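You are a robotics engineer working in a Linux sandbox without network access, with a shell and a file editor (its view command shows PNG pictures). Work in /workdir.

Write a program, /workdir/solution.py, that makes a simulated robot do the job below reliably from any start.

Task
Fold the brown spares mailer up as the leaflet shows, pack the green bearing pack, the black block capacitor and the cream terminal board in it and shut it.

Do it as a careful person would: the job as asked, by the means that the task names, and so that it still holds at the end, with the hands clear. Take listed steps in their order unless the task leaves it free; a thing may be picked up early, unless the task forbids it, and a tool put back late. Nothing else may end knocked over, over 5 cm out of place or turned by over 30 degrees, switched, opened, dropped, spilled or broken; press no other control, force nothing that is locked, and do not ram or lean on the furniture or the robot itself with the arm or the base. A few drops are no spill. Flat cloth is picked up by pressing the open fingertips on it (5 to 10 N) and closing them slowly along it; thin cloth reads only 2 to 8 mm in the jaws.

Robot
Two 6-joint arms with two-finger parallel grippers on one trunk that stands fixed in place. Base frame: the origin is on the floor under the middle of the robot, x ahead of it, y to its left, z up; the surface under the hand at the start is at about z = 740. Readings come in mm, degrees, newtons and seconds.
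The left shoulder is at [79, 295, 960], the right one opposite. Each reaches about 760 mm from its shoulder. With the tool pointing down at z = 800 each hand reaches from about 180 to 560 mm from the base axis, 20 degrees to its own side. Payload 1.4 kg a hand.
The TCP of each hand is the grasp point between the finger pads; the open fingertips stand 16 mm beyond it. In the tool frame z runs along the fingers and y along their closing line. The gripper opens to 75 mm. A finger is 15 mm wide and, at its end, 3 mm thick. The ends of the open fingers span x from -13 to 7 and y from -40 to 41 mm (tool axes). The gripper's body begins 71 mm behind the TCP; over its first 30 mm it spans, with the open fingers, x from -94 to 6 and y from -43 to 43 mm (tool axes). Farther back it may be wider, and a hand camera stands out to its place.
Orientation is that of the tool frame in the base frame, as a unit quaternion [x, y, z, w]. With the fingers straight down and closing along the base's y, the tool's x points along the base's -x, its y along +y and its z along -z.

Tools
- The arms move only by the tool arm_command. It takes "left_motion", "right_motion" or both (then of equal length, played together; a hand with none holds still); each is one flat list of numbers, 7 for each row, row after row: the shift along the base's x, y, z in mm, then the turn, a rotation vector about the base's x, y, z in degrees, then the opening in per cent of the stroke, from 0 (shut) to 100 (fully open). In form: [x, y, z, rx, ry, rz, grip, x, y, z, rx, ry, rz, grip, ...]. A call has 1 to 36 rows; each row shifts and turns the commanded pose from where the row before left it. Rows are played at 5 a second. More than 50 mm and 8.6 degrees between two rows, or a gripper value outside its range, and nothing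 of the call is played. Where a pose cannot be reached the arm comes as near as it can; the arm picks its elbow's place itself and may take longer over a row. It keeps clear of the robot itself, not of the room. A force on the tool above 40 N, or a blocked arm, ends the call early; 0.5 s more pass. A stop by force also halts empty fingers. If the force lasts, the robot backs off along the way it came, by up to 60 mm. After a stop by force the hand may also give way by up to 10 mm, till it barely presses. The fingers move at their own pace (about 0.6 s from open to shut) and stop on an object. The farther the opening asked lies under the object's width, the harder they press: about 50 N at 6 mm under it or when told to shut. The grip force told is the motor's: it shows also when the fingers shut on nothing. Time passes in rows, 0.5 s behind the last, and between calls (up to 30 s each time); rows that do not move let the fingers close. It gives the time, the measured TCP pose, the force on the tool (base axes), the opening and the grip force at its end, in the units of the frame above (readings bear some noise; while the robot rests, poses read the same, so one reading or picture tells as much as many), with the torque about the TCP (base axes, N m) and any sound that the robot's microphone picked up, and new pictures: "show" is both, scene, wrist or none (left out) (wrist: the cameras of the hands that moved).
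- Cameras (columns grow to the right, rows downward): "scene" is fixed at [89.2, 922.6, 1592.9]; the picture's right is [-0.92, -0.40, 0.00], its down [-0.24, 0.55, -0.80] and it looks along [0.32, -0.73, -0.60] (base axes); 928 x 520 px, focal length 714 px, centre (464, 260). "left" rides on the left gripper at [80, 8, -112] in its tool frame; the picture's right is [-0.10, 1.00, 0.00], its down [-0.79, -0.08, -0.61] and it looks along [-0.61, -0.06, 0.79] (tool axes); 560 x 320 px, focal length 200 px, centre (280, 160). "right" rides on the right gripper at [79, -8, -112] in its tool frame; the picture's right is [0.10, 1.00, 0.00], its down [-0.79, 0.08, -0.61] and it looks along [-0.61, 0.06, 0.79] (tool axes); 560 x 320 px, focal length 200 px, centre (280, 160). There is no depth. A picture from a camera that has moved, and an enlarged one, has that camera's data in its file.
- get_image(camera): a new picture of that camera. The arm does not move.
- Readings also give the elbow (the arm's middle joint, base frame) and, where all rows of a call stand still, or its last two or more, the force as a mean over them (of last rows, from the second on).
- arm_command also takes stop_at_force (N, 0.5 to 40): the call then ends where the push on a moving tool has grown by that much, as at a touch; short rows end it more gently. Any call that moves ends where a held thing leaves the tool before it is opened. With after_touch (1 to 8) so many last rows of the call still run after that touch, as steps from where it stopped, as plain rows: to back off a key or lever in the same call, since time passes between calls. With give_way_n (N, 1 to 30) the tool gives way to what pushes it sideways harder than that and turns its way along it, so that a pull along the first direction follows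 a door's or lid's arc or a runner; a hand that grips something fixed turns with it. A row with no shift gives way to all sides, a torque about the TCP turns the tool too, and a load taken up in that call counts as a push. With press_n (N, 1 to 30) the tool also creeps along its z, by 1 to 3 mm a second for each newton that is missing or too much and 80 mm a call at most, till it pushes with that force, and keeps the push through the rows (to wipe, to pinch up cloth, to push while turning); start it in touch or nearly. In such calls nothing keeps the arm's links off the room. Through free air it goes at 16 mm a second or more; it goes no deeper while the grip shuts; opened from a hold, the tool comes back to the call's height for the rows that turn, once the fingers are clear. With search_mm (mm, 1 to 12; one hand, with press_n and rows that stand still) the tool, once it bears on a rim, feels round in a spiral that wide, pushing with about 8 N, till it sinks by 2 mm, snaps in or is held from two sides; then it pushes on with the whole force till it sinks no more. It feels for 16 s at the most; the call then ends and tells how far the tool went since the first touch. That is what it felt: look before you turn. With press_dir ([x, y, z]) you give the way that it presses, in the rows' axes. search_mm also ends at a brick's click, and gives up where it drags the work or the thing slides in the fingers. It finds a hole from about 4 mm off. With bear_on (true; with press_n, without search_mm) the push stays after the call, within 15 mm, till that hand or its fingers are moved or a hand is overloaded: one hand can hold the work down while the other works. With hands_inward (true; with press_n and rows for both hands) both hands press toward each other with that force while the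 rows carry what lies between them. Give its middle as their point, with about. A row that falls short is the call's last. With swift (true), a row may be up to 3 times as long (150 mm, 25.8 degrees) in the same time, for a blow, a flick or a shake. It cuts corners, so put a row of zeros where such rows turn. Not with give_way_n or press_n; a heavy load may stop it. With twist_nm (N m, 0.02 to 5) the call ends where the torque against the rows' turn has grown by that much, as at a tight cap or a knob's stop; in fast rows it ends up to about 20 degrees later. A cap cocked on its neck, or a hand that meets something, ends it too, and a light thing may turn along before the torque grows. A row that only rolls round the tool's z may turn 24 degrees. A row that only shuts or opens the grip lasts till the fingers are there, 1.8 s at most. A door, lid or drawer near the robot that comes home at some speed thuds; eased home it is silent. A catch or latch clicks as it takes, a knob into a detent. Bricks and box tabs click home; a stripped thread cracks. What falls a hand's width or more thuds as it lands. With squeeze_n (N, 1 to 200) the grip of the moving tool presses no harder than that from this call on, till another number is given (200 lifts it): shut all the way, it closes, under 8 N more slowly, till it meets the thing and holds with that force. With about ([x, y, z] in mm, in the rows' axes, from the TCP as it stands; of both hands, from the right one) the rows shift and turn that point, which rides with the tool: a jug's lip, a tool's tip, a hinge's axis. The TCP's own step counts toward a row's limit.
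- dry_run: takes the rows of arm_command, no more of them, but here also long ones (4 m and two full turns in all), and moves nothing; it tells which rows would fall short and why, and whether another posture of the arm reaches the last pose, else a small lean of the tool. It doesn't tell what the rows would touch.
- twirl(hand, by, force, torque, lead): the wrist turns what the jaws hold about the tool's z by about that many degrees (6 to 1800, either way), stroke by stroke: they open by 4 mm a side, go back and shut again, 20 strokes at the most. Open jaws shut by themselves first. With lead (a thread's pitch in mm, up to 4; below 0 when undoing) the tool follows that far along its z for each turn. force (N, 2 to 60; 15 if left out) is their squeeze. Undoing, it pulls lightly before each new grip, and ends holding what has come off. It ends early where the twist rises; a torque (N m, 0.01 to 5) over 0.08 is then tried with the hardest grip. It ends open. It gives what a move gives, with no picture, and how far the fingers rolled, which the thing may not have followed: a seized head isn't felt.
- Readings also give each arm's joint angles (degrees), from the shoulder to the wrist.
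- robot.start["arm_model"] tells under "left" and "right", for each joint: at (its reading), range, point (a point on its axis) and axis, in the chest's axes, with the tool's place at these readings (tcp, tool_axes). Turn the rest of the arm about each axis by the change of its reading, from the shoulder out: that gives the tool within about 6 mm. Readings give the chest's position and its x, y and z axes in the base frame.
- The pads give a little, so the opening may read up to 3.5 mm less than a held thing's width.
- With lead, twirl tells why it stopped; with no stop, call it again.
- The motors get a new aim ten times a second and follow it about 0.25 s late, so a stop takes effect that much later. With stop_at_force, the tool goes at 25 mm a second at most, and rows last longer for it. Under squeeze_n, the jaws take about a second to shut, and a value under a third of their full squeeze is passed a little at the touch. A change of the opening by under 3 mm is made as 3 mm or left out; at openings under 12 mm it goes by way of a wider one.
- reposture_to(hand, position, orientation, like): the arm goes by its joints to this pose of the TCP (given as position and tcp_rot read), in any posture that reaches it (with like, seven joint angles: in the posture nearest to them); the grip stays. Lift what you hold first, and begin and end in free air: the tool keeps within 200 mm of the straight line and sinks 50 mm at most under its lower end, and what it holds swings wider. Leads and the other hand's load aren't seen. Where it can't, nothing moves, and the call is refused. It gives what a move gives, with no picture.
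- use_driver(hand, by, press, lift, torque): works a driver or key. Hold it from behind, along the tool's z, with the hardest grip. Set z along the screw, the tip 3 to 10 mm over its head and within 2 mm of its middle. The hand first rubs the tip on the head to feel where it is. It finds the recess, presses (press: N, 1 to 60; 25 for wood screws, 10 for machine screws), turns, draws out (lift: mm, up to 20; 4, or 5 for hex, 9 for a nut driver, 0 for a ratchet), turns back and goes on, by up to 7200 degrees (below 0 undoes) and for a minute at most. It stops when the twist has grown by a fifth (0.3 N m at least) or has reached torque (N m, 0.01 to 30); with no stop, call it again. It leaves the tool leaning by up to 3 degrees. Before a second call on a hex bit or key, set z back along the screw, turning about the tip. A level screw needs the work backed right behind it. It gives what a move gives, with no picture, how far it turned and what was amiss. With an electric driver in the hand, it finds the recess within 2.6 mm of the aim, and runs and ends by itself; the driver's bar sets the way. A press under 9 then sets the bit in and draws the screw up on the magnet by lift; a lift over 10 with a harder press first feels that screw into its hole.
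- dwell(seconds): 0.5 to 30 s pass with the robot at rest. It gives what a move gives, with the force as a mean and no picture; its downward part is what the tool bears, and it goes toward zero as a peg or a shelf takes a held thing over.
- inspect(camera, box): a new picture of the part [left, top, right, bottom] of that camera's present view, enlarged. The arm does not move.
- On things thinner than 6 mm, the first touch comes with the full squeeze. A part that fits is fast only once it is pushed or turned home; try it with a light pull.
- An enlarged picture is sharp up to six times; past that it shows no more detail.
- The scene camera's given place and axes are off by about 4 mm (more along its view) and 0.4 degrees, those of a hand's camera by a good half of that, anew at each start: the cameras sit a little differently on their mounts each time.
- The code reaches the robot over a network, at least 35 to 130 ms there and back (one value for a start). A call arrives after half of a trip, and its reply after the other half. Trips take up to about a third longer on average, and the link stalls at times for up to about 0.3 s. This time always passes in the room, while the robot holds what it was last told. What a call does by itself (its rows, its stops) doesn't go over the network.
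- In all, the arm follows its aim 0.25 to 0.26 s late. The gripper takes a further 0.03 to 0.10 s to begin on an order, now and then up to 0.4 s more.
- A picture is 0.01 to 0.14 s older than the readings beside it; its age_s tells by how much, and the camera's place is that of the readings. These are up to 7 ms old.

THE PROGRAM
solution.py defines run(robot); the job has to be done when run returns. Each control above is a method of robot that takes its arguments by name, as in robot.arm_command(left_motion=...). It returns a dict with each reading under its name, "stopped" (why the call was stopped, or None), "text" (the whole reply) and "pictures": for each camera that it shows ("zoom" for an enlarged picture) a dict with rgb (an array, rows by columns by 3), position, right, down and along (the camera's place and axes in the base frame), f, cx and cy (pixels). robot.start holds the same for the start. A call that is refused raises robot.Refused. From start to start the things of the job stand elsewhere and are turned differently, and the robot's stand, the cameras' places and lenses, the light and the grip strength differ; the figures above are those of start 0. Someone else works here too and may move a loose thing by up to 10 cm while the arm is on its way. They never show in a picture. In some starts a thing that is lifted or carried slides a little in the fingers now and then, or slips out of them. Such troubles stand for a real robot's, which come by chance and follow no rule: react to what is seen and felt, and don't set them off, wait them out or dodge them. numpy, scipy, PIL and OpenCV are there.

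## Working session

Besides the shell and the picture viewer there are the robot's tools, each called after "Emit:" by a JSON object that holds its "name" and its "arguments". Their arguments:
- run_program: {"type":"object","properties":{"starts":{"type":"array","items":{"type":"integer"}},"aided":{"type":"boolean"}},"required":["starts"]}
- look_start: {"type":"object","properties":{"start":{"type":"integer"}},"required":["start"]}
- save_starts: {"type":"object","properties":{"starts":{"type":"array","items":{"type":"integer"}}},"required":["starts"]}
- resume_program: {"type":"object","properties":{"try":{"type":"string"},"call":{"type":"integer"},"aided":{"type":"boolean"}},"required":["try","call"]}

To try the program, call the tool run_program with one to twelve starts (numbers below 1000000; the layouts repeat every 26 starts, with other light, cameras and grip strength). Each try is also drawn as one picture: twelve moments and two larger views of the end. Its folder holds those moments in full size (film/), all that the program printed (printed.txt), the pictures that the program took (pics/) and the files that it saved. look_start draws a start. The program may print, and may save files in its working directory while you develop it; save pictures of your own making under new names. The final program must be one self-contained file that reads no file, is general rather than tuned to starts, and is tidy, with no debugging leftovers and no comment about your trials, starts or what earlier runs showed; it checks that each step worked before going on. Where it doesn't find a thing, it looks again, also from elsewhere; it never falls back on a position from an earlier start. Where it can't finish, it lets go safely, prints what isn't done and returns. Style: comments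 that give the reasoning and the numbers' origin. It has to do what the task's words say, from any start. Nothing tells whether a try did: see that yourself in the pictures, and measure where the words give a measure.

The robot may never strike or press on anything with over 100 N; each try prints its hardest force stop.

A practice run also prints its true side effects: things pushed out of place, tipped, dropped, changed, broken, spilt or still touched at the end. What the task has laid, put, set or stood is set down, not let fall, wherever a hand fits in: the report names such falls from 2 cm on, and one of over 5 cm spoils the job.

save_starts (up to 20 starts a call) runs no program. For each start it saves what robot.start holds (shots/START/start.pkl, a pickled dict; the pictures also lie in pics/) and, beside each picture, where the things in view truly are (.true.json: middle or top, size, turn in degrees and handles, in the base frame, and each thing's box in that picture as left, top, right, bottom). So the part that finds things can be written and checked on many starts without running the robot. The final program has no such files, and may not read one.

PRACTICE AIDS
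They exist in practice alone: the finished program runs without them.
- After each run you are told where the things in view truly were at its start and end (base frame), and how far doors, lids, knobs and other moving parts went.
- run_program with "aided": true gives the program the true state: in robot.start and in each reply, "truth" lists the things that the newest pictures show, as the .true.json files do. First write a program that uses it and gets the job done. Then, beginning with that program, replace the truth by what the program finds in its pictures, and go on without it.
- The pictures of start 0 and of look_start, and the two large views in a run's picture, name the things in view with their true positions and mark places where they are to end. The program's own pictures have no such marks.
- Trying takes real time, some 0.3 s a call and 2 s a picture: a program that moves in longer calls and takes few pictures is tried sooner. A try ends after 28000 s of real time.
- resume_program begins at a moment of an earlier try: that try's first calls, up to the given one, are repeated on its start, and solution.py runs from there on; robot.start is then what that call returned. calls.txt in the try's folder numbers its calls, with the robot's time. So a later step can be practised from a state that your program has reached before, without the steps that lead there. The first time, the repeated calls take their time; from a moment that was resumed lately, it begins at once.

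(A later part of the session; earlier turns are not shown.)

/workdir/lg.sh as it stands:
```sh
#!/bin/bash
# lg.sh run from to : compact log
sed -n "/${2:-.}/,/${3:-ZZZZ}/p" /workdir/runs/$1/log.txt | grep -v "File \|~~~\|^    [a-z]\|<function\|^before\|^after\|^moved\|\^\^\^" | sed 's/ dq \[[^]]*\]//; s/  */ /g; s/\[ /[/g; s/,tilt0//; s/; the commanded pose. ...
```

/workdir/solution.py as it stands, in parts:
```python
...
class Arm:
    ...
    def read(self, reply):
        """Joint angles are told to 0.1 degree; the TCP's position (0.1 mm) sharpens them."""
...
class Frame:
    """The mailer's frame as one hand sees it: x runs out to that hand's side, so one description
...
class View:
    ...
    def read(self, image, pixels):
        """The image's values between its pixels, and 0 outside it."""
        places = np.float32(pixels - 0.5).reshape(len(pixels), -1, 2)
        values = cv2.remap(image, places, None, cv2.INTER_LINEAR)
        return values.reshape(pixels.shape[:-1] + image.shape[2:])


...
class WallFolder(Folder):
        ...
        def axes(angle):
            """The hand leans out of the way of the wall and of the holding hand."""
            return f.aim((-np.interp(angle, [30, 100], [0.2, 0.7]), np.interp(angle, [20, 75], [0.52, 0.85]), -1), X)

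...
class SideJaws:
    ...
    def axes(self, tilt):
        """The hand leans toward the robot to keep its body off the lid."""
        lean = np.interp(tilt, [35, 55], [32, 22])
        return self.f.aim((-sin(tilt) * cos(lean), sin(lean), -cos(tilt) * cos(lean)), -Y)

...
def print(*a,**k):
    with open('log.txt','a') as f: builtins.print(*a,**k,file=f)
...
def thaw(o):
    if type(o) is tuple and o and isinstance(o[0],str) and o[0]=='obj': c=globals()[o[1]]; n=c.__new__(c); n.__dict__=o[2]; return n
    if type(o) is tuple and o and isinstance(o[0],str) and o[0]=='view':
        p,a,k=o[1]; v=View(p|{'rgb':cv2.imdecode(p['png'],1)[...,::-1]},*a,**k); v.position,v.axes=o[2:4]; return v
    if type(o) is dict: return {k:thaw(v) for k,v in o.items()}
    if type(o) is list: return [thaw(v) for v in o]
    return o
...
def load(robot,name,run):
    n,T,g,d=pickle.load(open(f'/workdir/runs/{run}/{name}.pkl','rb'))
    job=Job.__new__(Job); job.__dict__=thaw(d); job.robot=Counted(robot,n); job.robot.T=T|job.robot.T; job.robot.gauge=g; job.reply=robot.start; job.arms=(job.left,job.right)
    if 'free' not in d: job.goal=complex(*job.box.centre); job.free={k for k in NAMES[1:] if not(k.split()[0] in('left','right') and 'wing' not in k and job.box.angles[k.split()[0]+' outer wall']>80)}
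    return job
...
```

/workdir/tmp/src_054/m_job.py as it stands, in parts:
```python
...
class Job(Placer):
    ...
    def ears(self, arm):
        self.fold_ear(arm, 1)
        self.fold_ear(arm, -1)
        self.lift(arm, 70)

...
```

View /workdir/tmp/m.png

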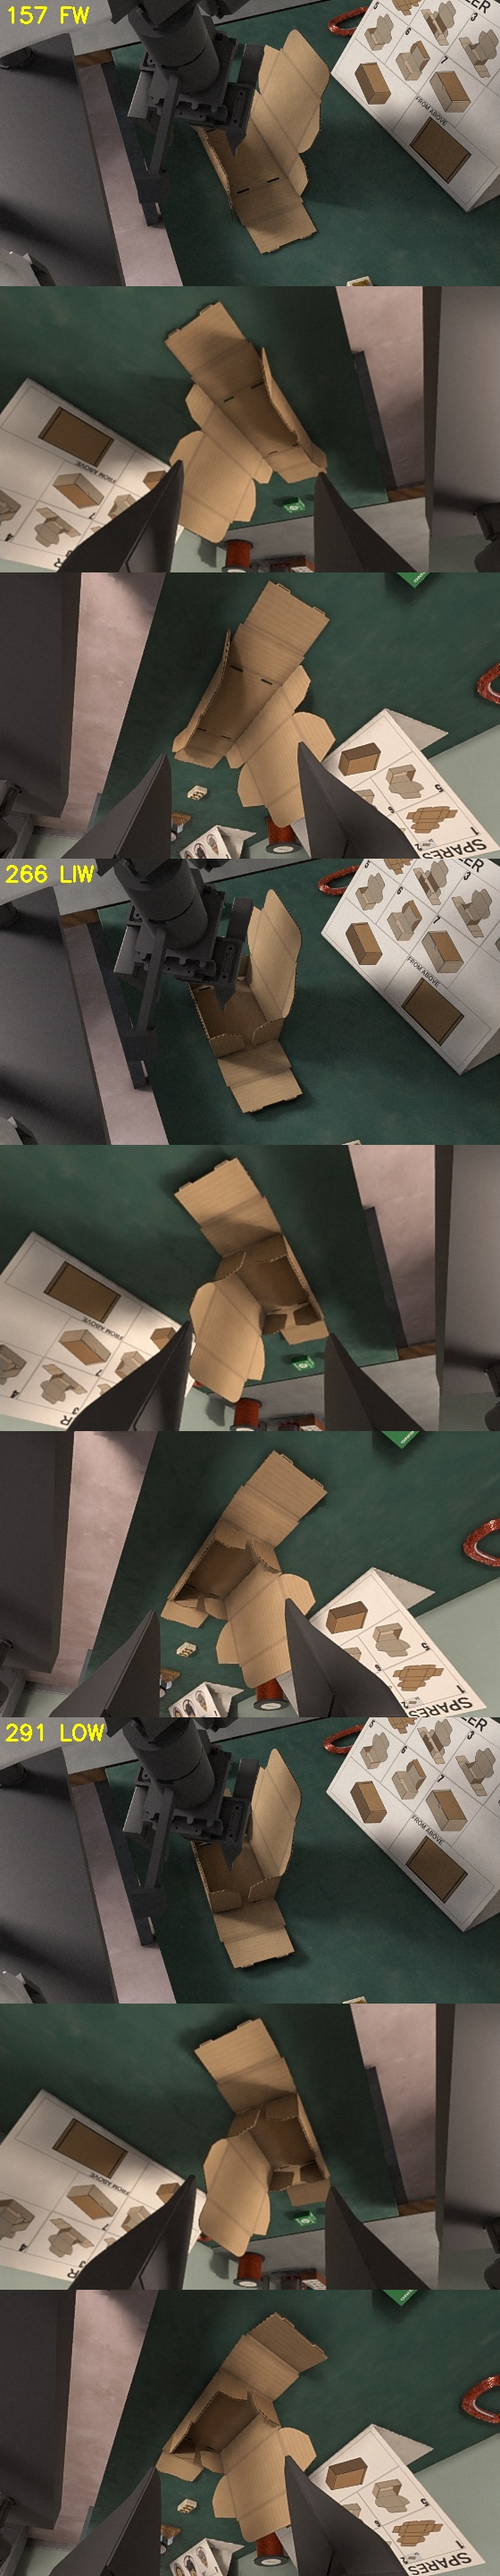

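```bash
cd /workdir; grep -nE 'cream|green|black|gains' runs/066_start13/log.txt | cut -c1-200; cat > tmp/c1.py <<'E'
import pickle,glob,numpy as np
exec(open('/workdir/solution.py').read())
import builtins; print=builtins.print
for run in sorted(glob.glob('/workdir/runs/066_start*')):
    try: n,T,g,d=pickle.load(open(run+'/ears.pkl','rb'))
    except Exception as e: continue
    d=thaw(d); f=Frame(d['box'].centre,d['box'].yaw)
    print(run[-8:],d['box'].centre,[(p.name[0],tuple(np.round((f.axes.T@(np.r_[p.centre,740]-f.origin))[:2]).astype(int).tolist()), np.round(np.array(T[p.name]['centre'][:2])+g-p.centre)) for p in d['parts']])
E
python3 tmp/c1.py
```

```text
6:      green [483.7 291.9 749. ] yaw -94.0 in box [-217.9  164.4    9. ] -24 tilt 0
7:      black [386.7 341.9 750. ] yaw -33.0 in box [-298.1   90.4   10. ] 37 tilt 0
8:      cream [ 470.7 -299.1  751. ] yaw 77.0 in box [333.  -49.9  11. ] 147 tilt 0
9:   spot green bearing pack 1.66 [484. 292.] 87
11:   spot black block capacitor 1.33 [387. 342.] 327
13:   spot cream terminal board 1.58 [ 472. -297.] 78
16:   gains [138, 30, 148] best 2
17:   spot cream terminal board 1.73 [ 472. -299.] 78
21:   spot cream terminal board 1.74 [ 487. -335.] 84
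23:   gains [138, 30, 0] best 2
24:   spot green bearing pack 1.84 [484. 292.] 87
28:   spot green bearing pack 1.77 [481. 323.] 3
30:   gains [5, 30, 0] best 0
33:      green [479.7 322.9 749. ] yaw -88.0 in box [-248.4  171.3    9. ] -18 tilt 0
34:      cream [ 483.7 -335.1  751. ] yaw 84.0 in box [371.3 -50.   11. ] 154 tilt 0
_start10 [424.3  -6.9] [('g', (-405, -14), array([-2.,  0.])), ('b', (-364, -87), array([-3.,  0.])), ('c', (330, 67), array([-3.,  0.]))]
_start13 [416.9   7. ] [('g', (-317, 57), array([-1., -0.])), ('b', (-334, -38), array([-0., -0.])), ('c', (340, 78), array([-3., -0.]))]
_start14 [417.6 -13.4] [('g', (-338, 116), array([2., 0.])), ('b', (-337, 27), array([2., 2.])), ('c', (376, 124), array([-2., -1.]))]
_start16 [418.3  -5.8] [('g', (-348, 113), array([-0.,  1.])), ('b', (-363, -81), array([1., 1.])), ('c', (329, 66), array([ 1., -0.]))]
_start17 [421.3   3.4] [('g', (-314, 131), array([-5., -0.])), ('b', (-363, 56), array([-3.,  1.])), ('c', (351, 31), array([ 0., -0.]))]
_start19 [417.6  13.1] [('g', (-308, -59), array([-3., -1.])), ('b', (-304, 118), array([-2.,  1.])), ('c', (387, -104), array([ 3., -2.]))]
_start20 [423.8   4.9] [('g', (-344, 22), array([-2., -0.])), ('b', (-351, -130), array([-2., -1.])), ('c', (351, 40), array([-1.,  1.]))]
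_start21 [420.5   9.1] [('g', (-341, -103), array([-2.,  1.])), ('b', (-367, 40), array([-2.,  2.])), ('c', (342, 87), array([-1., -0.]))]
_start23 [415.  -18.5] [('g', (-365, -139), array([-3., -0.])), ('b', (-348, 65), array([-2., -0.])), ('c', (312, 115), array([-1., -0.]))]
_start24 [418.9   3.3] [('g', (-316, 86), array([ 0., -1.])), ('b', (-311, 174), array([ 2., -1.])), ('c', (465, 97), array([-3., -1.]))]
_start25 [420.9   0.7] [('g', (-343, 52), array([-0.,  0.])), ('b', (-368, -72), array([-1., -1.])), ('c', (352, 13), array([-2., -1.]))]
6_start3 [423.9  -7.6] [('g', (-329, 78), array([-2.,  1.])), ('b', (-322, 167), array([-5.,  0.])), ('c', (359, -96), array([ 2., -1.]))]
```

```bash
cd /workdir; for r in runs/066_start* runs/062_start*; do ./lg.sh $(basename $r) | grep -E '^felt|^\[under|^\[propped' | sed -E 's/box\([^)]*\)//; s/ t[0-9]+ //; s/ gap.*//' | tr '\n' ' ' | sed 's/felt/\n&/g' | grep -E 'tip \[(19|20|21|18)' | cut -c1-210 | sed "s/^/$(basename $r | sed 's/_start/s/') /"; done | sed -E 's/\[under\] c[0-9]+//; s/\[propped\] c[0-9]+/ ||/; s/ F \[[^]]*\]//g; s/(R|L)(BE|FE)[0-9]+ //g; s/(BW|FW)[0-9]+ //g'
```

```text
066s10 felt -0.3  LIW15 LOW3 LWT3  l tip [192.9 -14.8 8. ] miss [2.1 0.8 -2.5]  || LIW32 LOW90 LWT62  l tip [74.1 -20.1 43.7] miss [-4.2 6.1 6.4] F [-0.8 
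066s10 felt 1.3  RIW15 ROW3 RWT3  r tip [193.9 -16.5 8.6] miss [1.1 2.5 -1.5]  || RIW32 ROW89 RWT64  r tip [74.7 -20.6 44.1] miss [-4.8 6.7 6.1] 
066s13 felt 7.3  LIW6 LWT0  l tip [209.9 -9.5 10.6] miss [-14.9 -4.5 2.5]  || LIW28 LWT3  l tip [78.4 -27.2 34.3] miss [-8.5 13.2 15.8] 
066s13 felt 0.4    l tip [190.9 -16.8 11.6] miss [4.1 2.8 -5.3]  || LOW18  l tip [84.1 -26.3 36.8] miss [-14.1 12.3 13.3] 
066s13 felt 0.4  LIW22 LWT29  l tip [190.5 -18.6 8.6] miss [4.5 4.6 -2.3]  || LIW47 LOW2 LWT125  l tip [76.3 -22.6 38.2] miss [-6.4 8.6 11.9]
066s13 felt 0.3   l tip [189.5 -19.6 9.1] miss [5.5 5.7 -2.9]  || LIW50 LOW2 LWT119  l tip [75. -20.9 41.1] miss [-5.1 7. 9. ] 
066s14 felt 0.2  LIW18 LOW2 LWT2  l tip [193. -16.5 8.5] miss [2. 2.5 -2.4]  || LIW42 LOW89 LWT56  l tip [73.9 -21.8 43.2] miss [-4. 7.8 6.9] F [-0.5 0.5 -
066s14 felt 0.2  RIW15 ROW2 RWT4  r tip [194.9 -17.6 7.2] miss [0.1 3.6 -1.1]  || RIW29 ROW88 RWT67  r tip [75. -20.5 42.8] miss [-5.1 6.5 7.3] 
066s16 felt -0.0  LIW19 LOW2 LWT2  l tip [192.2 -19.5 7.8] miss [2.8 5.5 -2. ]  || LIW44 LOW88 LWT56  l tip [73.7 -23.8 41.5] miss [-3.8 9.8 8.6] F [0.5 0
066s16 felt 0.7  RIW14 ROW4 RWT3  r tip [193.5 -15.5 7.7] miss [1.5 1.5 -1.2]  || RIW30 ROW90 RWT63  r tip [74.2 -17.5 45.3] miss [-4.3 3.6 4.8] 
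066s17 felt 1.1  LIW14 LOW4 LWT4  l tip [193.3 -15.8 7.1] miss [1.7 1.2 -0.9]  || LIW36 LOW89 LWT62  l tip [75.9 -20.1 43.2] miss [-5.6 5.3 6.3] F [-0.4 -
066s17 felt 0.7  RIW13 ROW3 RWT3  r tip [194.8 -15. 8. ] miss [0.2 1. -1.4]  || RIW27 ROW90 RWT67  r tip [73.4 -19.3 44.4] miss [-3.4 5.3 5.7] 
066s19 felt 5.2  LIW14 LOW4 LWT4  l tip [195.1 -14.1 12.8] miss [-0.1 0.1 -1.7]  || LIW26 LOW89 LWT67  l tip [72.1 -19.7 45.2] miss [-2.2 5.7 4.9] F 
066s19 felt -0.2  RIW13 ROW3 RWT3  r tip [194.9 -16.7 7. ] miss [0.1 2.7 -1.4]  || RIW28 ROW88 RWT68  r tip [74.9 -21.1 43.5] miss [-5. 7.1 6.6] 
066s20 felt -0.5  LIW14 LOW4 LWT4  l tip [193. -15.6 7.4] miss [2. 1.6 -2. ]  || LIW28 LOW89 LWT68  l tip [74.3 -18.8 42.6] miss [-4.4 4.8 7.6] F [-0.9 0.5 -3.2
066s20 felt 0.4  RIW14 ROW4 RWT3  r tip [194. -13.6 8.7] miss [1. -0.4 -2.4]  || RIW27 RLW81 ROW88 RWT67  r tip [73.9 -14.5 46.5] miss [-4. 0.5 3.6] F [-0.2 -0.4 -1
066s21 felt -0.2  LIW10 LOW3 LWT7  l tip [194. -17.8 6.6] miss [1. 3.8 -0.8]  || LIW26 LOW90 LWT68  l tip [74.9 -21.3 43.6] miss [-5. 7.3 6.5] F [-1.1 0.6
066s21 felt 1.1  RIW16 ROW3 RWT3  r tip [192.4 -16.1 8.5] miss [2.6 2.1 -1.6]  || RIW33 ROW88 RWT64  r tip [74.1 -20.6 43.2] miss [-4.2 6.6 6.9] 
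066s23 felt -1.3  LIW19 LOW2 LWT2  l tip [192.6 -15.7 8.4] miss [2.4 1.7 -3.8]  || LIW42 LOW90 LWT52  l tip [72.5 -20.1 45.1] miss [-2.6 6.2 5.1] F [0.1 0
066s23 felt 0.2  RIW14 ROW4 RWT3  r tip [194.5 -15.4 9.7] miss [0.5 1.4 -3.6]  || RIW29 ROW90 RWT62  r tip [73.1 -18.7 46.1] miss [-3.2 4.7 4. ] F [-0.7 0.4 -3
066s24 felt 0.9  LIW11 LOW4 LWT7  l tip [191.9 -17. 8.7] miss [3.1 3. -2. ]  || LIW24 LOW89 LWT73  l tip [75. -21.6 43.3] miss [-5.1 7.6 6.8] F [-0.3 0.2 -
066s24 felt -0.1  RIW11 ROW4 RWT6  r tip [193.3 -16.2 7.1] miss [1.7 2.2 -1.3]  || RIW25 ROW89 RWT68  r tip [74.8 -18.3 44.8] miss [-4.9 4.3 5.3] 
066s25 felt 0.3  LIW14 LOW4 LWT4  l tip [192.2 -17.7 8.8] miss [2.8 3.7 -2.6]  || LIW27 LOW88 LWT72  l tip [72.5 -22.6 41.6] miss [-2.6 8.6 8.5] F [2.5 -1.
066s25 felt 0.5  RIW13 ROW4 RWT3  r tip [194.3 -15.5 8.6] miss [0.7 1.5 -2.2]  || RIW27 ROW88 RWT68  r tip [74. -18.1 44.5] miss [-4.1 4.1 5.6] 
066s3 felt -2.2  LIW13 LOW3 LWT3  l tip [193.3 -17.8 2.7] miss [1.7 3.5 0.6]  || LIW26 LOW90 LWT64  l tip [73.5 -19.3 46.1] miss [-3.6 5.3 4. ] F [-0.8 0
066s3 felt 0.2  RIW15 ROW3 RWT4  r tip [193. -17.6 7.8] miss [1.9 3.6 -1.7]  || RIW32 ROW90 RWT60  r tip [74.7 -18.9 45.7] miss [-4.8 5. 4.4] 
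062s1 felt -0.4  LIW13 LOW4 LWT4  l tip [194.6 -15. 7.7] miss [0.4 1. -2.2]  || LIW25 LOW90 LWT69  l tip [73.8 -18.8 43.8] miss [-3.9 4.8 6.3] F [0.4 -0.
062s1 felt -0.3  RIW13 ROW3 RWT3  r tip [193.6 -17.3 6.9] miss [1.4 3.3 -1.4]  || RIW25 RLW80 ROW90 RWT65  r tip [72.8 -17.7 45.8] miss [-2.9 3.8 4.3] F [0.3 -0.7 
062s11 felt -0.2  LIW20 LOW2 LWT2  l tip [193. -14.7 10.5] miss [2. 0.7 -4.9]  || LIW48 LOW90 LWT46  l tip [74.6 -21.4 44.2] miss [-4.7 7.5 6. ] F [-1.5 1
062s11 felt 0.5  RIW12 ROW4 RWT3  r tip [194.3 -13. 9. ] miss [0.7 -1. -2.6]  || RIW25 ROW90 RWT65  r tip [73.2 -17.5 46.9] miss [-3.2 3.5 3.2] 
062s12 felt 0.2  LIW12 LOW3 LWT3  l tip [193.4 -16. 6.9] miss [1.6 2. -0.8]  || LIW25 LOW89 LWT73  l tip [76.1 -21.1 41.7] miss [-6.1 7. 8.3]
062s12 felt -0.8  RIW12 ROW3 RWT3  r tip [194.8 -14.2 6.5] miss [0.2 0.2 -1.4]  || RIW26 RLW17 ROW90 RWT64  r tip [74.4 -18.5 46.2] miss [-4.5 4.5 4. ] F [-1.8 1. -4
062s2 felt 2.5  LIW15 LOW3 LWT4  l tip [193. -16.3 10.1] miss [2. 2.3 -1.8]  || LIW29 LOW89 LWT68  l tip [72.6 -20.3 42.6] miss [-2.7 6.3 7.5] F [2.1 -1.
062s2 felt 10.5    r tip [191.5 -15. 19.8] miss [3.5 1. -3.4]  ||   r tip [79.4 -26.9 33.3] miss [-9.5 12.9 16.8] 
062s4 felt 0.6  LIW8  l tip [204.7 -9.8 4.7] miss [-9.7 -4.2 1.7]  || LIW23 LOW89 LWT72  l tip [74.7 -21.3 43.4] miss [-4.8 7.3 6.7] 
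062s4 felt 1.6  RIW14 ROW3 RWT5  r tip [192.8 -14.8 9.6] miss [2.2 0.8 -2.1]  || RIW29 RLW82 ROW88 RWT65  r tip [73.1 -16.5 46. ] miss [-3.2 2.5 4.1] 
062s6 felt 0.5  LIW18 LOW3 LWT2  l tip [192.9 -18. 8.8] miss [2.1 4. -2.5]  || LIW63 LOW90 LWT31  l tip [74.4 -17.6 46.7] miss [-4.5 3.6 3.4] F [-0.5 -0
062s7 felt -0.7  LIW15 LOW2  l tip [194. -18.9 6.1] miss [1. 4.9 -0.9]  || LIW34 LLW17 LOW90 LWT60  l tip [77.9 -20.1 44.2] miss [-8. 6.1 5.9] F [-2.9 1.6 -4.
062s7 felt -0.3  RIW12 ROW3 RWT5  r tip [191.4 -17.7 4.9] miss [3.6 3.7 0.7]  || RIW26 ROW90 RWT67  r tip [72.5 -23.4 44. ] miss [-2.5 9.5 6.1] 
062s8 felt -0.2  LIW12 LOW4 LWT3  l tip [195.4 -15.1 8.2] miss [-0.4 1.1 -2.5]  || LIW35 LOW90 LWT57  l tip [76.5 -19. 45.3] miss [-6.6 5. 4.8] F [-2.5 1
062s8 felt 0.7  RIW14 ROW4 RWT4  r tip [192.8 -15. 8.2] miss [2.2 1. -1.6]  || RIW28 ROW90 RWT68  r tip [75.2 -20.2 42.5] miss [-5.3 6.2 7.6] 
```

```bash
cd /workdir; ./lg.sh 066_start16 'CHECKPOINT packed' | cut -c1-230 | head -64; echo; ./lg.sh 066_start14 'CHECKPOINT packed' | cut -c1-230 | head -40
```

```text
CHECKPOINT packed call 365
[wing pinched] c371 t796 box(403,-15,-89) BW91 lid7 RLW26
 black [401.6 31. 753. ] yaw 0.0 in box [-46. -0.2 13. ] 89 tilt 0  r tip [28. 79.4 115.6] miss [0.1 -1.8 -3.9] F [-0.1 -0.3 -0.7] gap 26.4
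[look RLW] c376 t808 box(402,-15,-90) FW90 LLW17 lid3 RIW95 RWT84  share 0.89 (403,-15,-90) RLW25 FW93 BW91 lid2 | d(1.9,-0.2,-0.0) FW+3 RIW+3
RETRY ['right lid wing']
CHECKPOINT retry376 call 376
[look ] c385 t838 box(409,-6,-91) FW91
 green [406.6 -6. 752. ] yaw 178.0 in box [0. -2. 12.] -91 tilt 0
 black [408.6 40. 753. ] yaw -2.0 in box [-46. -0.8 13. ] 89 tilt 0
 cream [407.6 -49. 754. ] yaw 178.0 in box [43. -0.2 14. ] -91 tilt 0  share 0.91 (412,-5,-91) FW95 BW92 lid-1 | d(3.0,1.0,0.1) FW+4 lid-3 RIW+3
[wing pinched] c393 t853 box(409,-6,-91) BW90 lid-3 RLW166  r tip [25.5 55.2 117.3] miss [2.5 3.7 -2. ] F [0.5 0.4 -0.7] gap 20.8
[look RLW] c398 t866 box(410,-6,-91) RLW98  share 0.89 (411,-5,-92) RLW96 FW94 BW90 lid-4 | d(1.1,0.6,-0.6) FW+4 RIW+3
[wing pinched] c405 t881 box(410,-6,-92) LLW158 lid-5  l tip [26. 56.4 121.5] miss [1.6 2.7 -6.1] F [-0.7 1.2 -0.8] gap 25.7
[look LLW] c410 t894 box(410,-6,-92) LLW94  share 0.86 (410,-5,-92) LLW92 FW95 BW90 lid-3 | d(0.5,1.1,0.2) FW+4 RWT-3 RIW+3
CHECKPOINT wings call 410
 !! 412 stopped in row 7 (left hand): the held thing left the tool
[tuck pinched] c413 t903 box(436,-8,-90) lid3 tuck34
 green [425.6 -6. 752. ] yaw 178.0 in box [-2. -10. 12.] -92 tilt 0
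 black [427.6 40. 754. ] yaw -3.0 in box [-48. -8. 14.] 87 tilt 0
 cream [427.6 -50. 755. ] yaw 178.0 in box [42. -8. 15.] -92 tilt 0  l tip [13. 62.8 187.8] miss [2. -3.4 -12.4] F [-1. 2.1 -3.3] gap 2.2
[tuck folded] c414 t906 box(436,-8,-90) lid-10 tuck90  l tip [13.8 77.3 169.2] miss [1.2 -1.1 -1.8] F [0.2 -0.4 -3.8] gap 1.9
[look tuck] c421 t920 box(435,-8,-90) tuck52  share 0.90 (436,-8,-90) tuck46 FW94 BW89 lid-1 | d(1.6,-0.4,-0.2) FW+4 lid+8 tuck-5 RWT-3 RIW+3
CHECKPOINT flaps call 421
== flaps done, cpu 24
[look ] c428 t936 box(421,-4,-91) lid-2
 green [410.6 -3. 752. ] yaw 177.0 in box [-0.8 -10. 12. ] -92 tilt 0
 black [412.6 43. 753. ] yaw -4.0 in box [-46.9 -8.8 13. ] 87 tilt 0
 cream [411.6 -47. 754. ] yaw 178.0 in box [43.2 -8.2 14. ] -91 tilt 0  share 0.89 (421,-4,-91) FW93 BW90 lid-2 | d(0.4,-0.2,-0.3) FW+4 tuck-3 RWT-3 RIW+3
[-2 48] c434 t944 box(421,-4,-91)   r tip [1.8 58.5 212.8] miss [1.7 -3.3 -8.2] F [-0.1 0.2 -1.3] gap 41.9
lead [-2.3 0.1 -5.7]
[16 90] c438 t948 box(421,-4,-91) lid24 tuck79  r tip [4.9 11.8 165.2] miss [-1.4 -2.2 -3.5] F [-0.4 1.3 -5.1] gap 41.9
lead [-2.5 0.1 -3.4]
[38 113] c444 t952 box(421,-4,-91) lid49 tuck102  r tip [4.3 -12. 118.3] miss [-0.9 16.1 4.5] F [0.3 4.8 -3.5] gap 42.2
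lead [14.9 -0.3 4.5]
[67] c452 t959 box(451,-4,-88) lid72 tuck60
 green [440.6 -3. 752. ] yaw -179.0 in box [-1.3 -10. 12. ] -91 tilt 0
 black [439.6 44. 753. ] yaw 0.0 in box [-48.4 -9.3 13. ] 88 tilt 0
 cream [443.6 -46. 754. ] yaw -179.0 in box [41.7 -8.5 14. ] -91 tilt 0  r tip [9.9 -29.7 80.8] miss [-7.1 -0.1 2.7] F [0.2 -0.4 -0.6] gap 41.9
lead [0.1 -0. 3. ] 1.9673112756450233
[shut] c454 t962 box(452,-4,-88) lid86 tuck42  r tip [9.6 -44.5 64.8] miss [-6.2 -7.5 -1.7] F [-1.6 -0.8 -10.2] gap 71.9
ajar 3.4
[look lid] c459 t976 box(452,-4,-88) lid54 tuck45  share 0.94 (454,-3,-88) lid53 FW91 BW92 | d(1.9,1.0,0.5) RWT-3 RIW+3
RETRY lid
CHECKPOINT retry459 call 459
[53 44] c468 t992 box(452,-4,-88) BW91  r tip [0.3 -44.7 135.5] miss [2.4 -2.9 -3.5] F [-0.3 0.4 -1.4] gap 41.9
lead [-1.7 -0.1 -2.5]
[57 90] c472 t995 box(452,-4,-87) BW89 lid71 tuck72  r tip [0.6 -36.8 96. ] miss [2.7 -8.2 -4.1] F [0.6 2.9 -0.5] gap 42.2
lead [-8.7 -0.4 -5. ]
[61 113] c478 t999 box(459,-5,-84,tilt1) lid80 tuck77
 green [447.6 -4. 753. ] yaw -176.0 in box [-2.1 -10.8 13. ] -92 tilt 1
 black [444.6 42. 755. ] yaw 3.0 in box [-48.2 -9. 15. ] 87 tilt 1
 cream [454.6 -48. 756. ] yaw -175.0 in box [42.3 -8.5 16. ] -91 tilt 1  r tip [5.7 -30.7 81.2] miss [-2.2 4. 4.2] F [0.3 3.9 -0.3] gap 42.2
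lead [2.6 0.1 2.7]
[67] c488 t1006 box(459,-6,-84) tuck74  r tip [7.7 -32. 80.2] miss [-4.9 21.9 17.5] F [0.5 3.6 -0.9] gap 42.2
lead [18. 1.4 17.5] 3.849479238014454
[shut] c490 t1010 box(459,-6,-84) BW91 lid86 tuck49  r tip [11.5 -43.7 65.1] miss [-8.5 0.7 5.2] F [-0.9 -0.5 -7.7] gap 71.9
ajar 3.3
[look lid] c495 t1026 box(459,-6,-84) lid54  share 0.94 (461,-6,-84) lid53 FW94 BW92 | d(2.9,0.5,0.4) FW+3 RWT-3 RIW+3
RETRY lid
CHECKPOINT retry495 call 495
[53 48] c501 t1040 box(459,-6,-84)   r tip [1.4 -45.1 132.7] miss [2.3 -1.7 -3.2] F [-0.1 0.2 -0.9] gap 41.9
lead [-1.3 -0.1 -2.3]
[57 90] c505 t1043 box(461,-5,-84) BW89 lid68 tuck76  r tip [0.4 -35.2 99.2] miss [3. -7.4 -5. ] F [0.7 2.6 -0. ] gap 42.2


CHECKPOINT packed call 321
[wing pinched] c328 t707 box(410,-15,-90) RLW159  r tip [27.6 76.9 115.7] miss [0.4 2.1 -4.5] F [-0.4 0.3 -1.1] gap 25.5
[look RLW] c333 t720 box(410,-15,-90) RLW94  share 0.92 (411,-15,-89) RLW92 FW93 BW90 lid-23 | d(1.5,-0.8,0.8) FW+3 tuck-3
[wing pinched] c341 t736 box(410,-15,-89) LLW159  l tip [27.6 74. 116.9] miss [0. 3.1 -5.2] F [-0.9 0.8 -0.9] gap 25.7
[look LLW] c346 t748 box(410,-15,-89) LIW98 LLW94  share 0.92 (410,-15,-89) LLW95 FW93 BW91 lid-25 | d(0.8,-0.8,0.1) FW+4
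CHECKPOINT wings call 346
[tuck pinched] c351 t759 box(415,-15,-89) lid-23 tuck36
 green [413.6 27.5 752. ] yaw 91.0 in box [-42. -0.3 12. ] -180 tilt 0
 black [414.6 -18.5 753. ] yaw -179.0 in box [4. -0.1 13. ] -90 tilt 0
 cream [415.6 -57.5 754. ] yaw -179.0 in box [43. 0.2 14. ] -90 tilt 0  l tip [16.6 100.2 176.3] miss [-1.6 1.4 -9.6] F [-0.8 1.3 -2.6] gap 2.2
[tuck folded] c352 t762 box(414,-15,-89) lid-20 tuck98  l tip [17. 79.1 163.5] miss [-1.9 -2.9 3.9] F [1.4 -4.6 -1.9] gap 2.0
[look tuck] c357 t774 box(413,-16,-88) lid-18 tuck57  share 0.91 (413,-16,-88) tuck54 FW93 BW90 lid-18 | d(0.3,-0.6,0.2) FW+3 tuck-3
CHECKPOINT flaps call 357
== flaps done, cpu 7
[-18 54] c361 t781 box(413,-16,-88)   r tip [2.6 94. 205.3] miss [0.8 -4. -1.9] F [0.1 -0.3 -0.2] gap 41.8
lead [-2.8 -0.1 -1.3]
[7 90] c365 t785 box(413,-16,-88) BW91 lid10 tuck92  r tip [3.3 22.6 169.4] miss [0.1 2.1 4.1] F [0.5 -0.2 -2.6] gap 41.8
lead [0.4 0. 2.8]
[38 113] c371 t790 box(413,-16,-88) lid30 tuck123  r tip [2.4 -2.4 119. ] miss [1. -20. -4.4] F [0.2 0.1 -2.5] gap 42.0
lead [-18. -0.7 -4.2]
 !! 373 stopped in row 1 (right hand): the held thing left the tool
[67] c382 t801 box(413,-16,-88) lid70 tuck108
 green [410.6 27.5 752. ] yaw 91.0 in box [-43. -0.5 12. ] 179 tilt 0  r tip [4.4 -33.7 75.3] miss [-0.9 13.1 8.6] F [-0.2 4.3 -4.3] gap 42.2
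lead [11.5 0.4 7.4] 6.927784323246823
[shut] c384 t804 box(413,-16,-88) lid91 tuck88  r tip [5.6 -42.9 59. ] miss [-2.2 -3.4 6.3] F [0.3 -1.1 -6. ] gap 71.9
ajar -2.2
[look lid] c391 t819 box(413,-16,-88)   share 0.94 (412,-17,-88) lid92 FW89 BW91 | d(-0.5,-1.7,0.1) 
== shut done, cpu 3
```

```bash
cd /workdir; for r in runs/066_start* runs/062_start*; do ./lg.sh $(basename $r) 'CHECKPOINT flaps' 'look lid' | grep -vE '^ (green|black|cream) .*tilt [0-9]+$' | tr '\n' ' ' | sed -E 's/ (green|black|cream) \[[^]]*\] yaw [^ ]* in box \[[^]]*\] [-0-9]+ tilt [0-9]+//g; s/ c[0-9]+ t[0-9]+//g; s/ F \[[^]]*\]//g; s/ gap [0-9.]+//g; s/ r tip \[[^]]*\]//g; s/lead \[[^]]*\]//g; s/share.*//; s/!! [0-9]+ stopped in row [0-9]+ .right hand.: the held thing left the tool/!/g; s/CHECKPOINT flaps call [0-9]+ == flaps done, cpu [0-9]+//; s/box\(([0-9]+)[^)]*\)/\1/g; s/miss \[[^ ]+ /[/g; s/ +/ /g; s/[0-9]\.[0-9]{6,}//' | sed "s/^/$(basename $r | sed 's/_start/s/') /" | grep '\['; echo; done | grep . | cut -c1-260; ./lg.sh 066_start16 'CHECKPOINT s2' 'CHECKPOINT packed' | grep -E 'look|flat' | cut -c1-200
```

```text
066s10  [-21 58] 415 lid-21 [-2. -2. ] [5 90] 415 BW91 lid7 tuck94 [2.6 2.8] [38 113] 415 lid28 tuck125 [-23.3 -7.2] ! [67] 415 lid69 tuck109 [0.1 0.9]  [shut] 415 lid91 tuck88 [-7.5 2.3] ajar -1.5 [look lid] 415 
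066s14  [-18 54] 413 [-4. -1.9] [7 90] 413 BW91 lid10 tuck92 [2.1 4.1] [38 113] 413 lid30 tuck123 [-20. -4.4] ! [67] 413 lid70 tuck108 [13.1 8.6]  [shut] 413 lid91 tuck88 [-3.4 6.3] ajar -2.2 [look lid] 413 
066s16  [look ] 421 lid-2 
066s17  [-18 53] 415 [-2.8 -7. ] [7 90] 415 BW90 lid8 tuck94 [1.6 1. ] [38 113] 415 lid28 tuck126 [-23. -7.] ! ! [67] 415 lid69 tuck111 [7.5 4.1]  [shut] 415 lid91 tuck88 [-7.2 4.9] ajar -2.3 [look lid] 415 
066s19  [-16 52] 413 [-3.4 -4.2] [8 90] 413 BW90 lid9 tuck93 [2. 4.] [38 113] 413 lid31 tuck122 [-19.9 -6.2] ! ! [67] 413 lid69 tuck108 [4.8 5.5]  [shut] 413 lid91 tuck88 [-5.1 6. ] ajar -3.0 [look lid] 414 
066s21  [-17 51] 420 [-2.7 -5.4] [7 90] 420 BW90 lid9 tuck95 [2.6 2.9] [38 113] 420 lid30 tuck122 [-19.1 -5.6] [67] 420 lid68 tuck112 [-0.6 1.1]  [shut] 420 lid91 tuck88 [-7.3 3.6] ajar -2.1 [look lid] 420 
066s23  [-17 53] 419 [-3.3 -5.3] [7 90] 419 BW90 lid9 tuck94 [2.8 2. ] [38 113] 419 lid29 tuck125 [-24.2 -5.7] ! [67] 423 lid68 tuck104 [7.5 6.7]  [shut] 423 lid91 tuck88 [-8.1 6.1] ajar -2.4 [look lid] 423 
066s24  [-17 53] 414 [-4.4 -3.5] [7 90] 414 BW91 lid9 tuck93 [-0.1 3.1] [38 113] 414 lid32 tuck120 [-14.2 -2.5] ! [67] 414 lid69 tuck109 [2.4 2.4]  [shut] 414 lid91 tuck88 [-9.5 4.2] ajar -3.0 [look lid] 414 
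066s25  [-17 51] 410 [-1.3 -3.1] [7 90] 410 BW90 lid10 tuck95 [4.9 3.8] [38 113] 410 lid26 tuck128 [-25.6 -7. ] [67] 410 lid71 tuck109 [6.4 4.2]  [shut] 410 lid91 tuck88 [-6.8 4.3] ajar -2.2 [look lid] 410 
066s3  [-16 53] 414 lid-18 [-4. -4.9] [8 90] 414 BW90 lid9 tuck95 [1.5 1.2] [38 113] 414 lid29 tuck124 [-22. -6.7] ! ! [67] 414 lid70 tuck106 [5.4 1.9]  [shut] 414 lid91 tuck88 [-6.5 3.4] ajar -2.3 [look lid] 414 
062s11  [-19 49] 433 lid-20 [-3.6 -5. ] [6 90] 433 BW90 lid8 tuck93 [2.2 0.5] [38 113] 433 lid33 tuck120 [-10.7 -1.2] [67] 433 lid68 tuck113 [3.2 2.9]  [shut] 433 lid91 tuck88 [-4.7 4.4] [look lid] 433 
062s12  [-21 50] 432 lid-22 [-2.4 1.2] [5 90] 432 lid8 tuck93 [3.7 6.6] [38 113] 432 lid32 tuck121 [-10.5 -0.4] ! [67] 432 lid66 tuck114 [0.7 1.7]  [shut] 432 lid91 tuck88 [-6.7 4.5] [look lid] 432 
062s4  [-23 59] 420 [-2.4 -4.8] [4 90] 420 BW91 lid4 tuck98 [4.6 1.8] [38 113] 420 lid29 tuck126 [-15.5 -1.8] [67] 420 lid70 tuck111 [9.9 6.7]  TROUBLE Stopped('the lid does not come down') [look lid] 420 lid40 tuck73 
[flat] c300 t673 box(402,-16,-90) BW85 lid-45  r tip [59.9 108.3 104.1] miss [2.1 4.5 1.8] F [0.3 1.9 -2.1] gap 0.0
[look lid] c305 t683 box(402,-16,-90)   share 0.92 (403,-15,-90) lid-25 FW89 BW90 | d(1.6,1.1,0.1) BW+4 lid+20
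[look ] c326 t716 box(402,-16,-90) BW89 lid-24
[look ] c343 t746 box(402,-16,-90) 
[look ] c365 t782 box(402,-16,-90) 
```

```bash
cd /workdir
cat tmp/v7.py | head -30; grep -n "def locate" -A42 src/d_sight.py
```

```text
exec(open('/workdir/tmp/v1.py').read())
for s in sys.argv[2:]:
    box=None; free=set(NAMES[1:]); out=[]; t0=time.process_time(); last=None
    for f in sorted(glob.glob(f'/workdir/runs/{sys.argv[1]}_start{s}/look*.pkl')):
        D=rec(f); t=D['true']; V=D['views']; ex=dict(D['expected']); n=int(f[-7:-4])
        if box is None: box=D['box']
        if 'front wall' in ex and ex['front wall']>50: ex|={'left front ear':-18,'right front ear':-18}
        side=[k[:-10] for k in ex if 'outer' in k]
        if side: ex|={'front wall':88,'back wall':89,side[0]+'front ear':90,side[0]+'back ear':90}|({'lid':-27} if side[0]=='right ' else {})
        worked=[k for k in D['expected'] if 'top' not in k and not(side and 'inner' in k)]
        score,share,b=locate(box.but(ex),V,worked,free)
        if share<0.8 or any(abs(b.angles[k]-ex[k])>15 for k in worked): score,share,b=max((score,share,b),locate(box,V,worked,free),key=lambda m:m[0])
        if side and b.angles[side[0]+'outer wall']>80:
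            free-={side[0]+k for k in('outer wall','wall top','inner wall','front ear','back ear')}; b=b.but({k:v for k,v in ex.items() if k not in free})
        box=b
        bad=[f'{short(k)}{t.angles[k]:.0f}:{b.angles[k]:.0f}' for k in NAMES if abs(b.angles[k]-t.angles[k])>(4 if k in worked else 9)]
        if bad or share<.8: out.append(f"{n}[{' '.join(map(short,worked))}] {share:.2f} "+' '.join(bad))
    print(s,f'cpu {time.process_time()-t0:.0f}:',' | '.join(out),flush=True)
252:def locate(box, views, worked, free):
253-    """The mailer near a guess. The model is slid onto the card; the creases that were just `worked`
254-    are tried at all angles, and so are those of the `free` ones that don't fit; then every edge is
255-    fitted. Gives the agreement, the share of the outline that was found, and the mailer."""
256-    for step in (32, 16, 8, 4):
257-        moves = np.vstack([[0, 0, 0], np.eye(3), -np.eye(3)]) * [step, step, step / 2]
258-        for _ in range(6):
259-            box, last = max((box.but({}, move) for move in moves), key=lambda box: cover(box, views)), box
260-            if box.yaw == last.yaw and (box.centre == last.centre).all():
261-                break
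262-    views = [copy.copy(view) for view in views]
263-    slack = {name: 6 if name in worked else 3 if name in free else 0.3 for name in NAMES[1:]}
264-
265-    def swung(names):
266-        """The mailer with the one of these creases turned that fits best, if that gains 5 points."""
267-        trials = [box] + [box.but({name: angle}) for name in names
268-                          for angle in range(-36, 91 if name == "lid" else 135, 6)]
269-        return trials[np.argmax([agreement(trial, views) + 5 * (trial is box) for trial in trials])]
270-
271-    fit(box, views, (8, 3), slack, (12, 8, 5))
272-    for name in worked:
273-        box = swung([name])
274-    for _ in range(4):
275-        fit(box, views, (4, 2), slack, (8, 5, 3))
276-        box, last = swung([name for name in doubtful(box, views) if name in free]), box
277-        if box is last:
278-            break
279-    found, _ = fit(box, views, (4, 2), slack, (6, 4, 3, 2, 2))
280-    return agreement(box, views), sum(found) / max(sum(Edges(box, view).free.sum() for view in views), 99), box
281-
282-
283-def flat_candidates(views, count=3):
284-    """The likeliest places of the flat blank: card where it would lie, table all round it."""
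285-    step = 6
286-    grid = table_grid(step, (-50, 950), (-620, 620), TABLE + CARD)
287-    evidence = sum(view.read(view.card - view.table, view.project(grid)) for view in views)
288-    inside = cv2.resize(np.float32(SHEET > 0), None, fx=1 / step, fy=1 / step, interpolation=cv2.INTER_AREA)
289-    template = 2 * inside - cv2.dilate(inside, np.ones((7, 7)))
290-    middle, found = (len(inside) - 1) / 2, []
291-    for yaw in range(0, 360, 4):
292-        turned = cv2.warpAffine(template, cv2.getRotationMatrix2D((middle, middle), -yaw, 1), template.shape)
293-        _, score, _, (column, row) = cv2.minMaxLoc(cv2.matchTemplate(evidence, turned.T.copy(), cv2.TM_CCORR))
294-        found.append((score, yaw, grid[row, column, :2] + middle * step))
```

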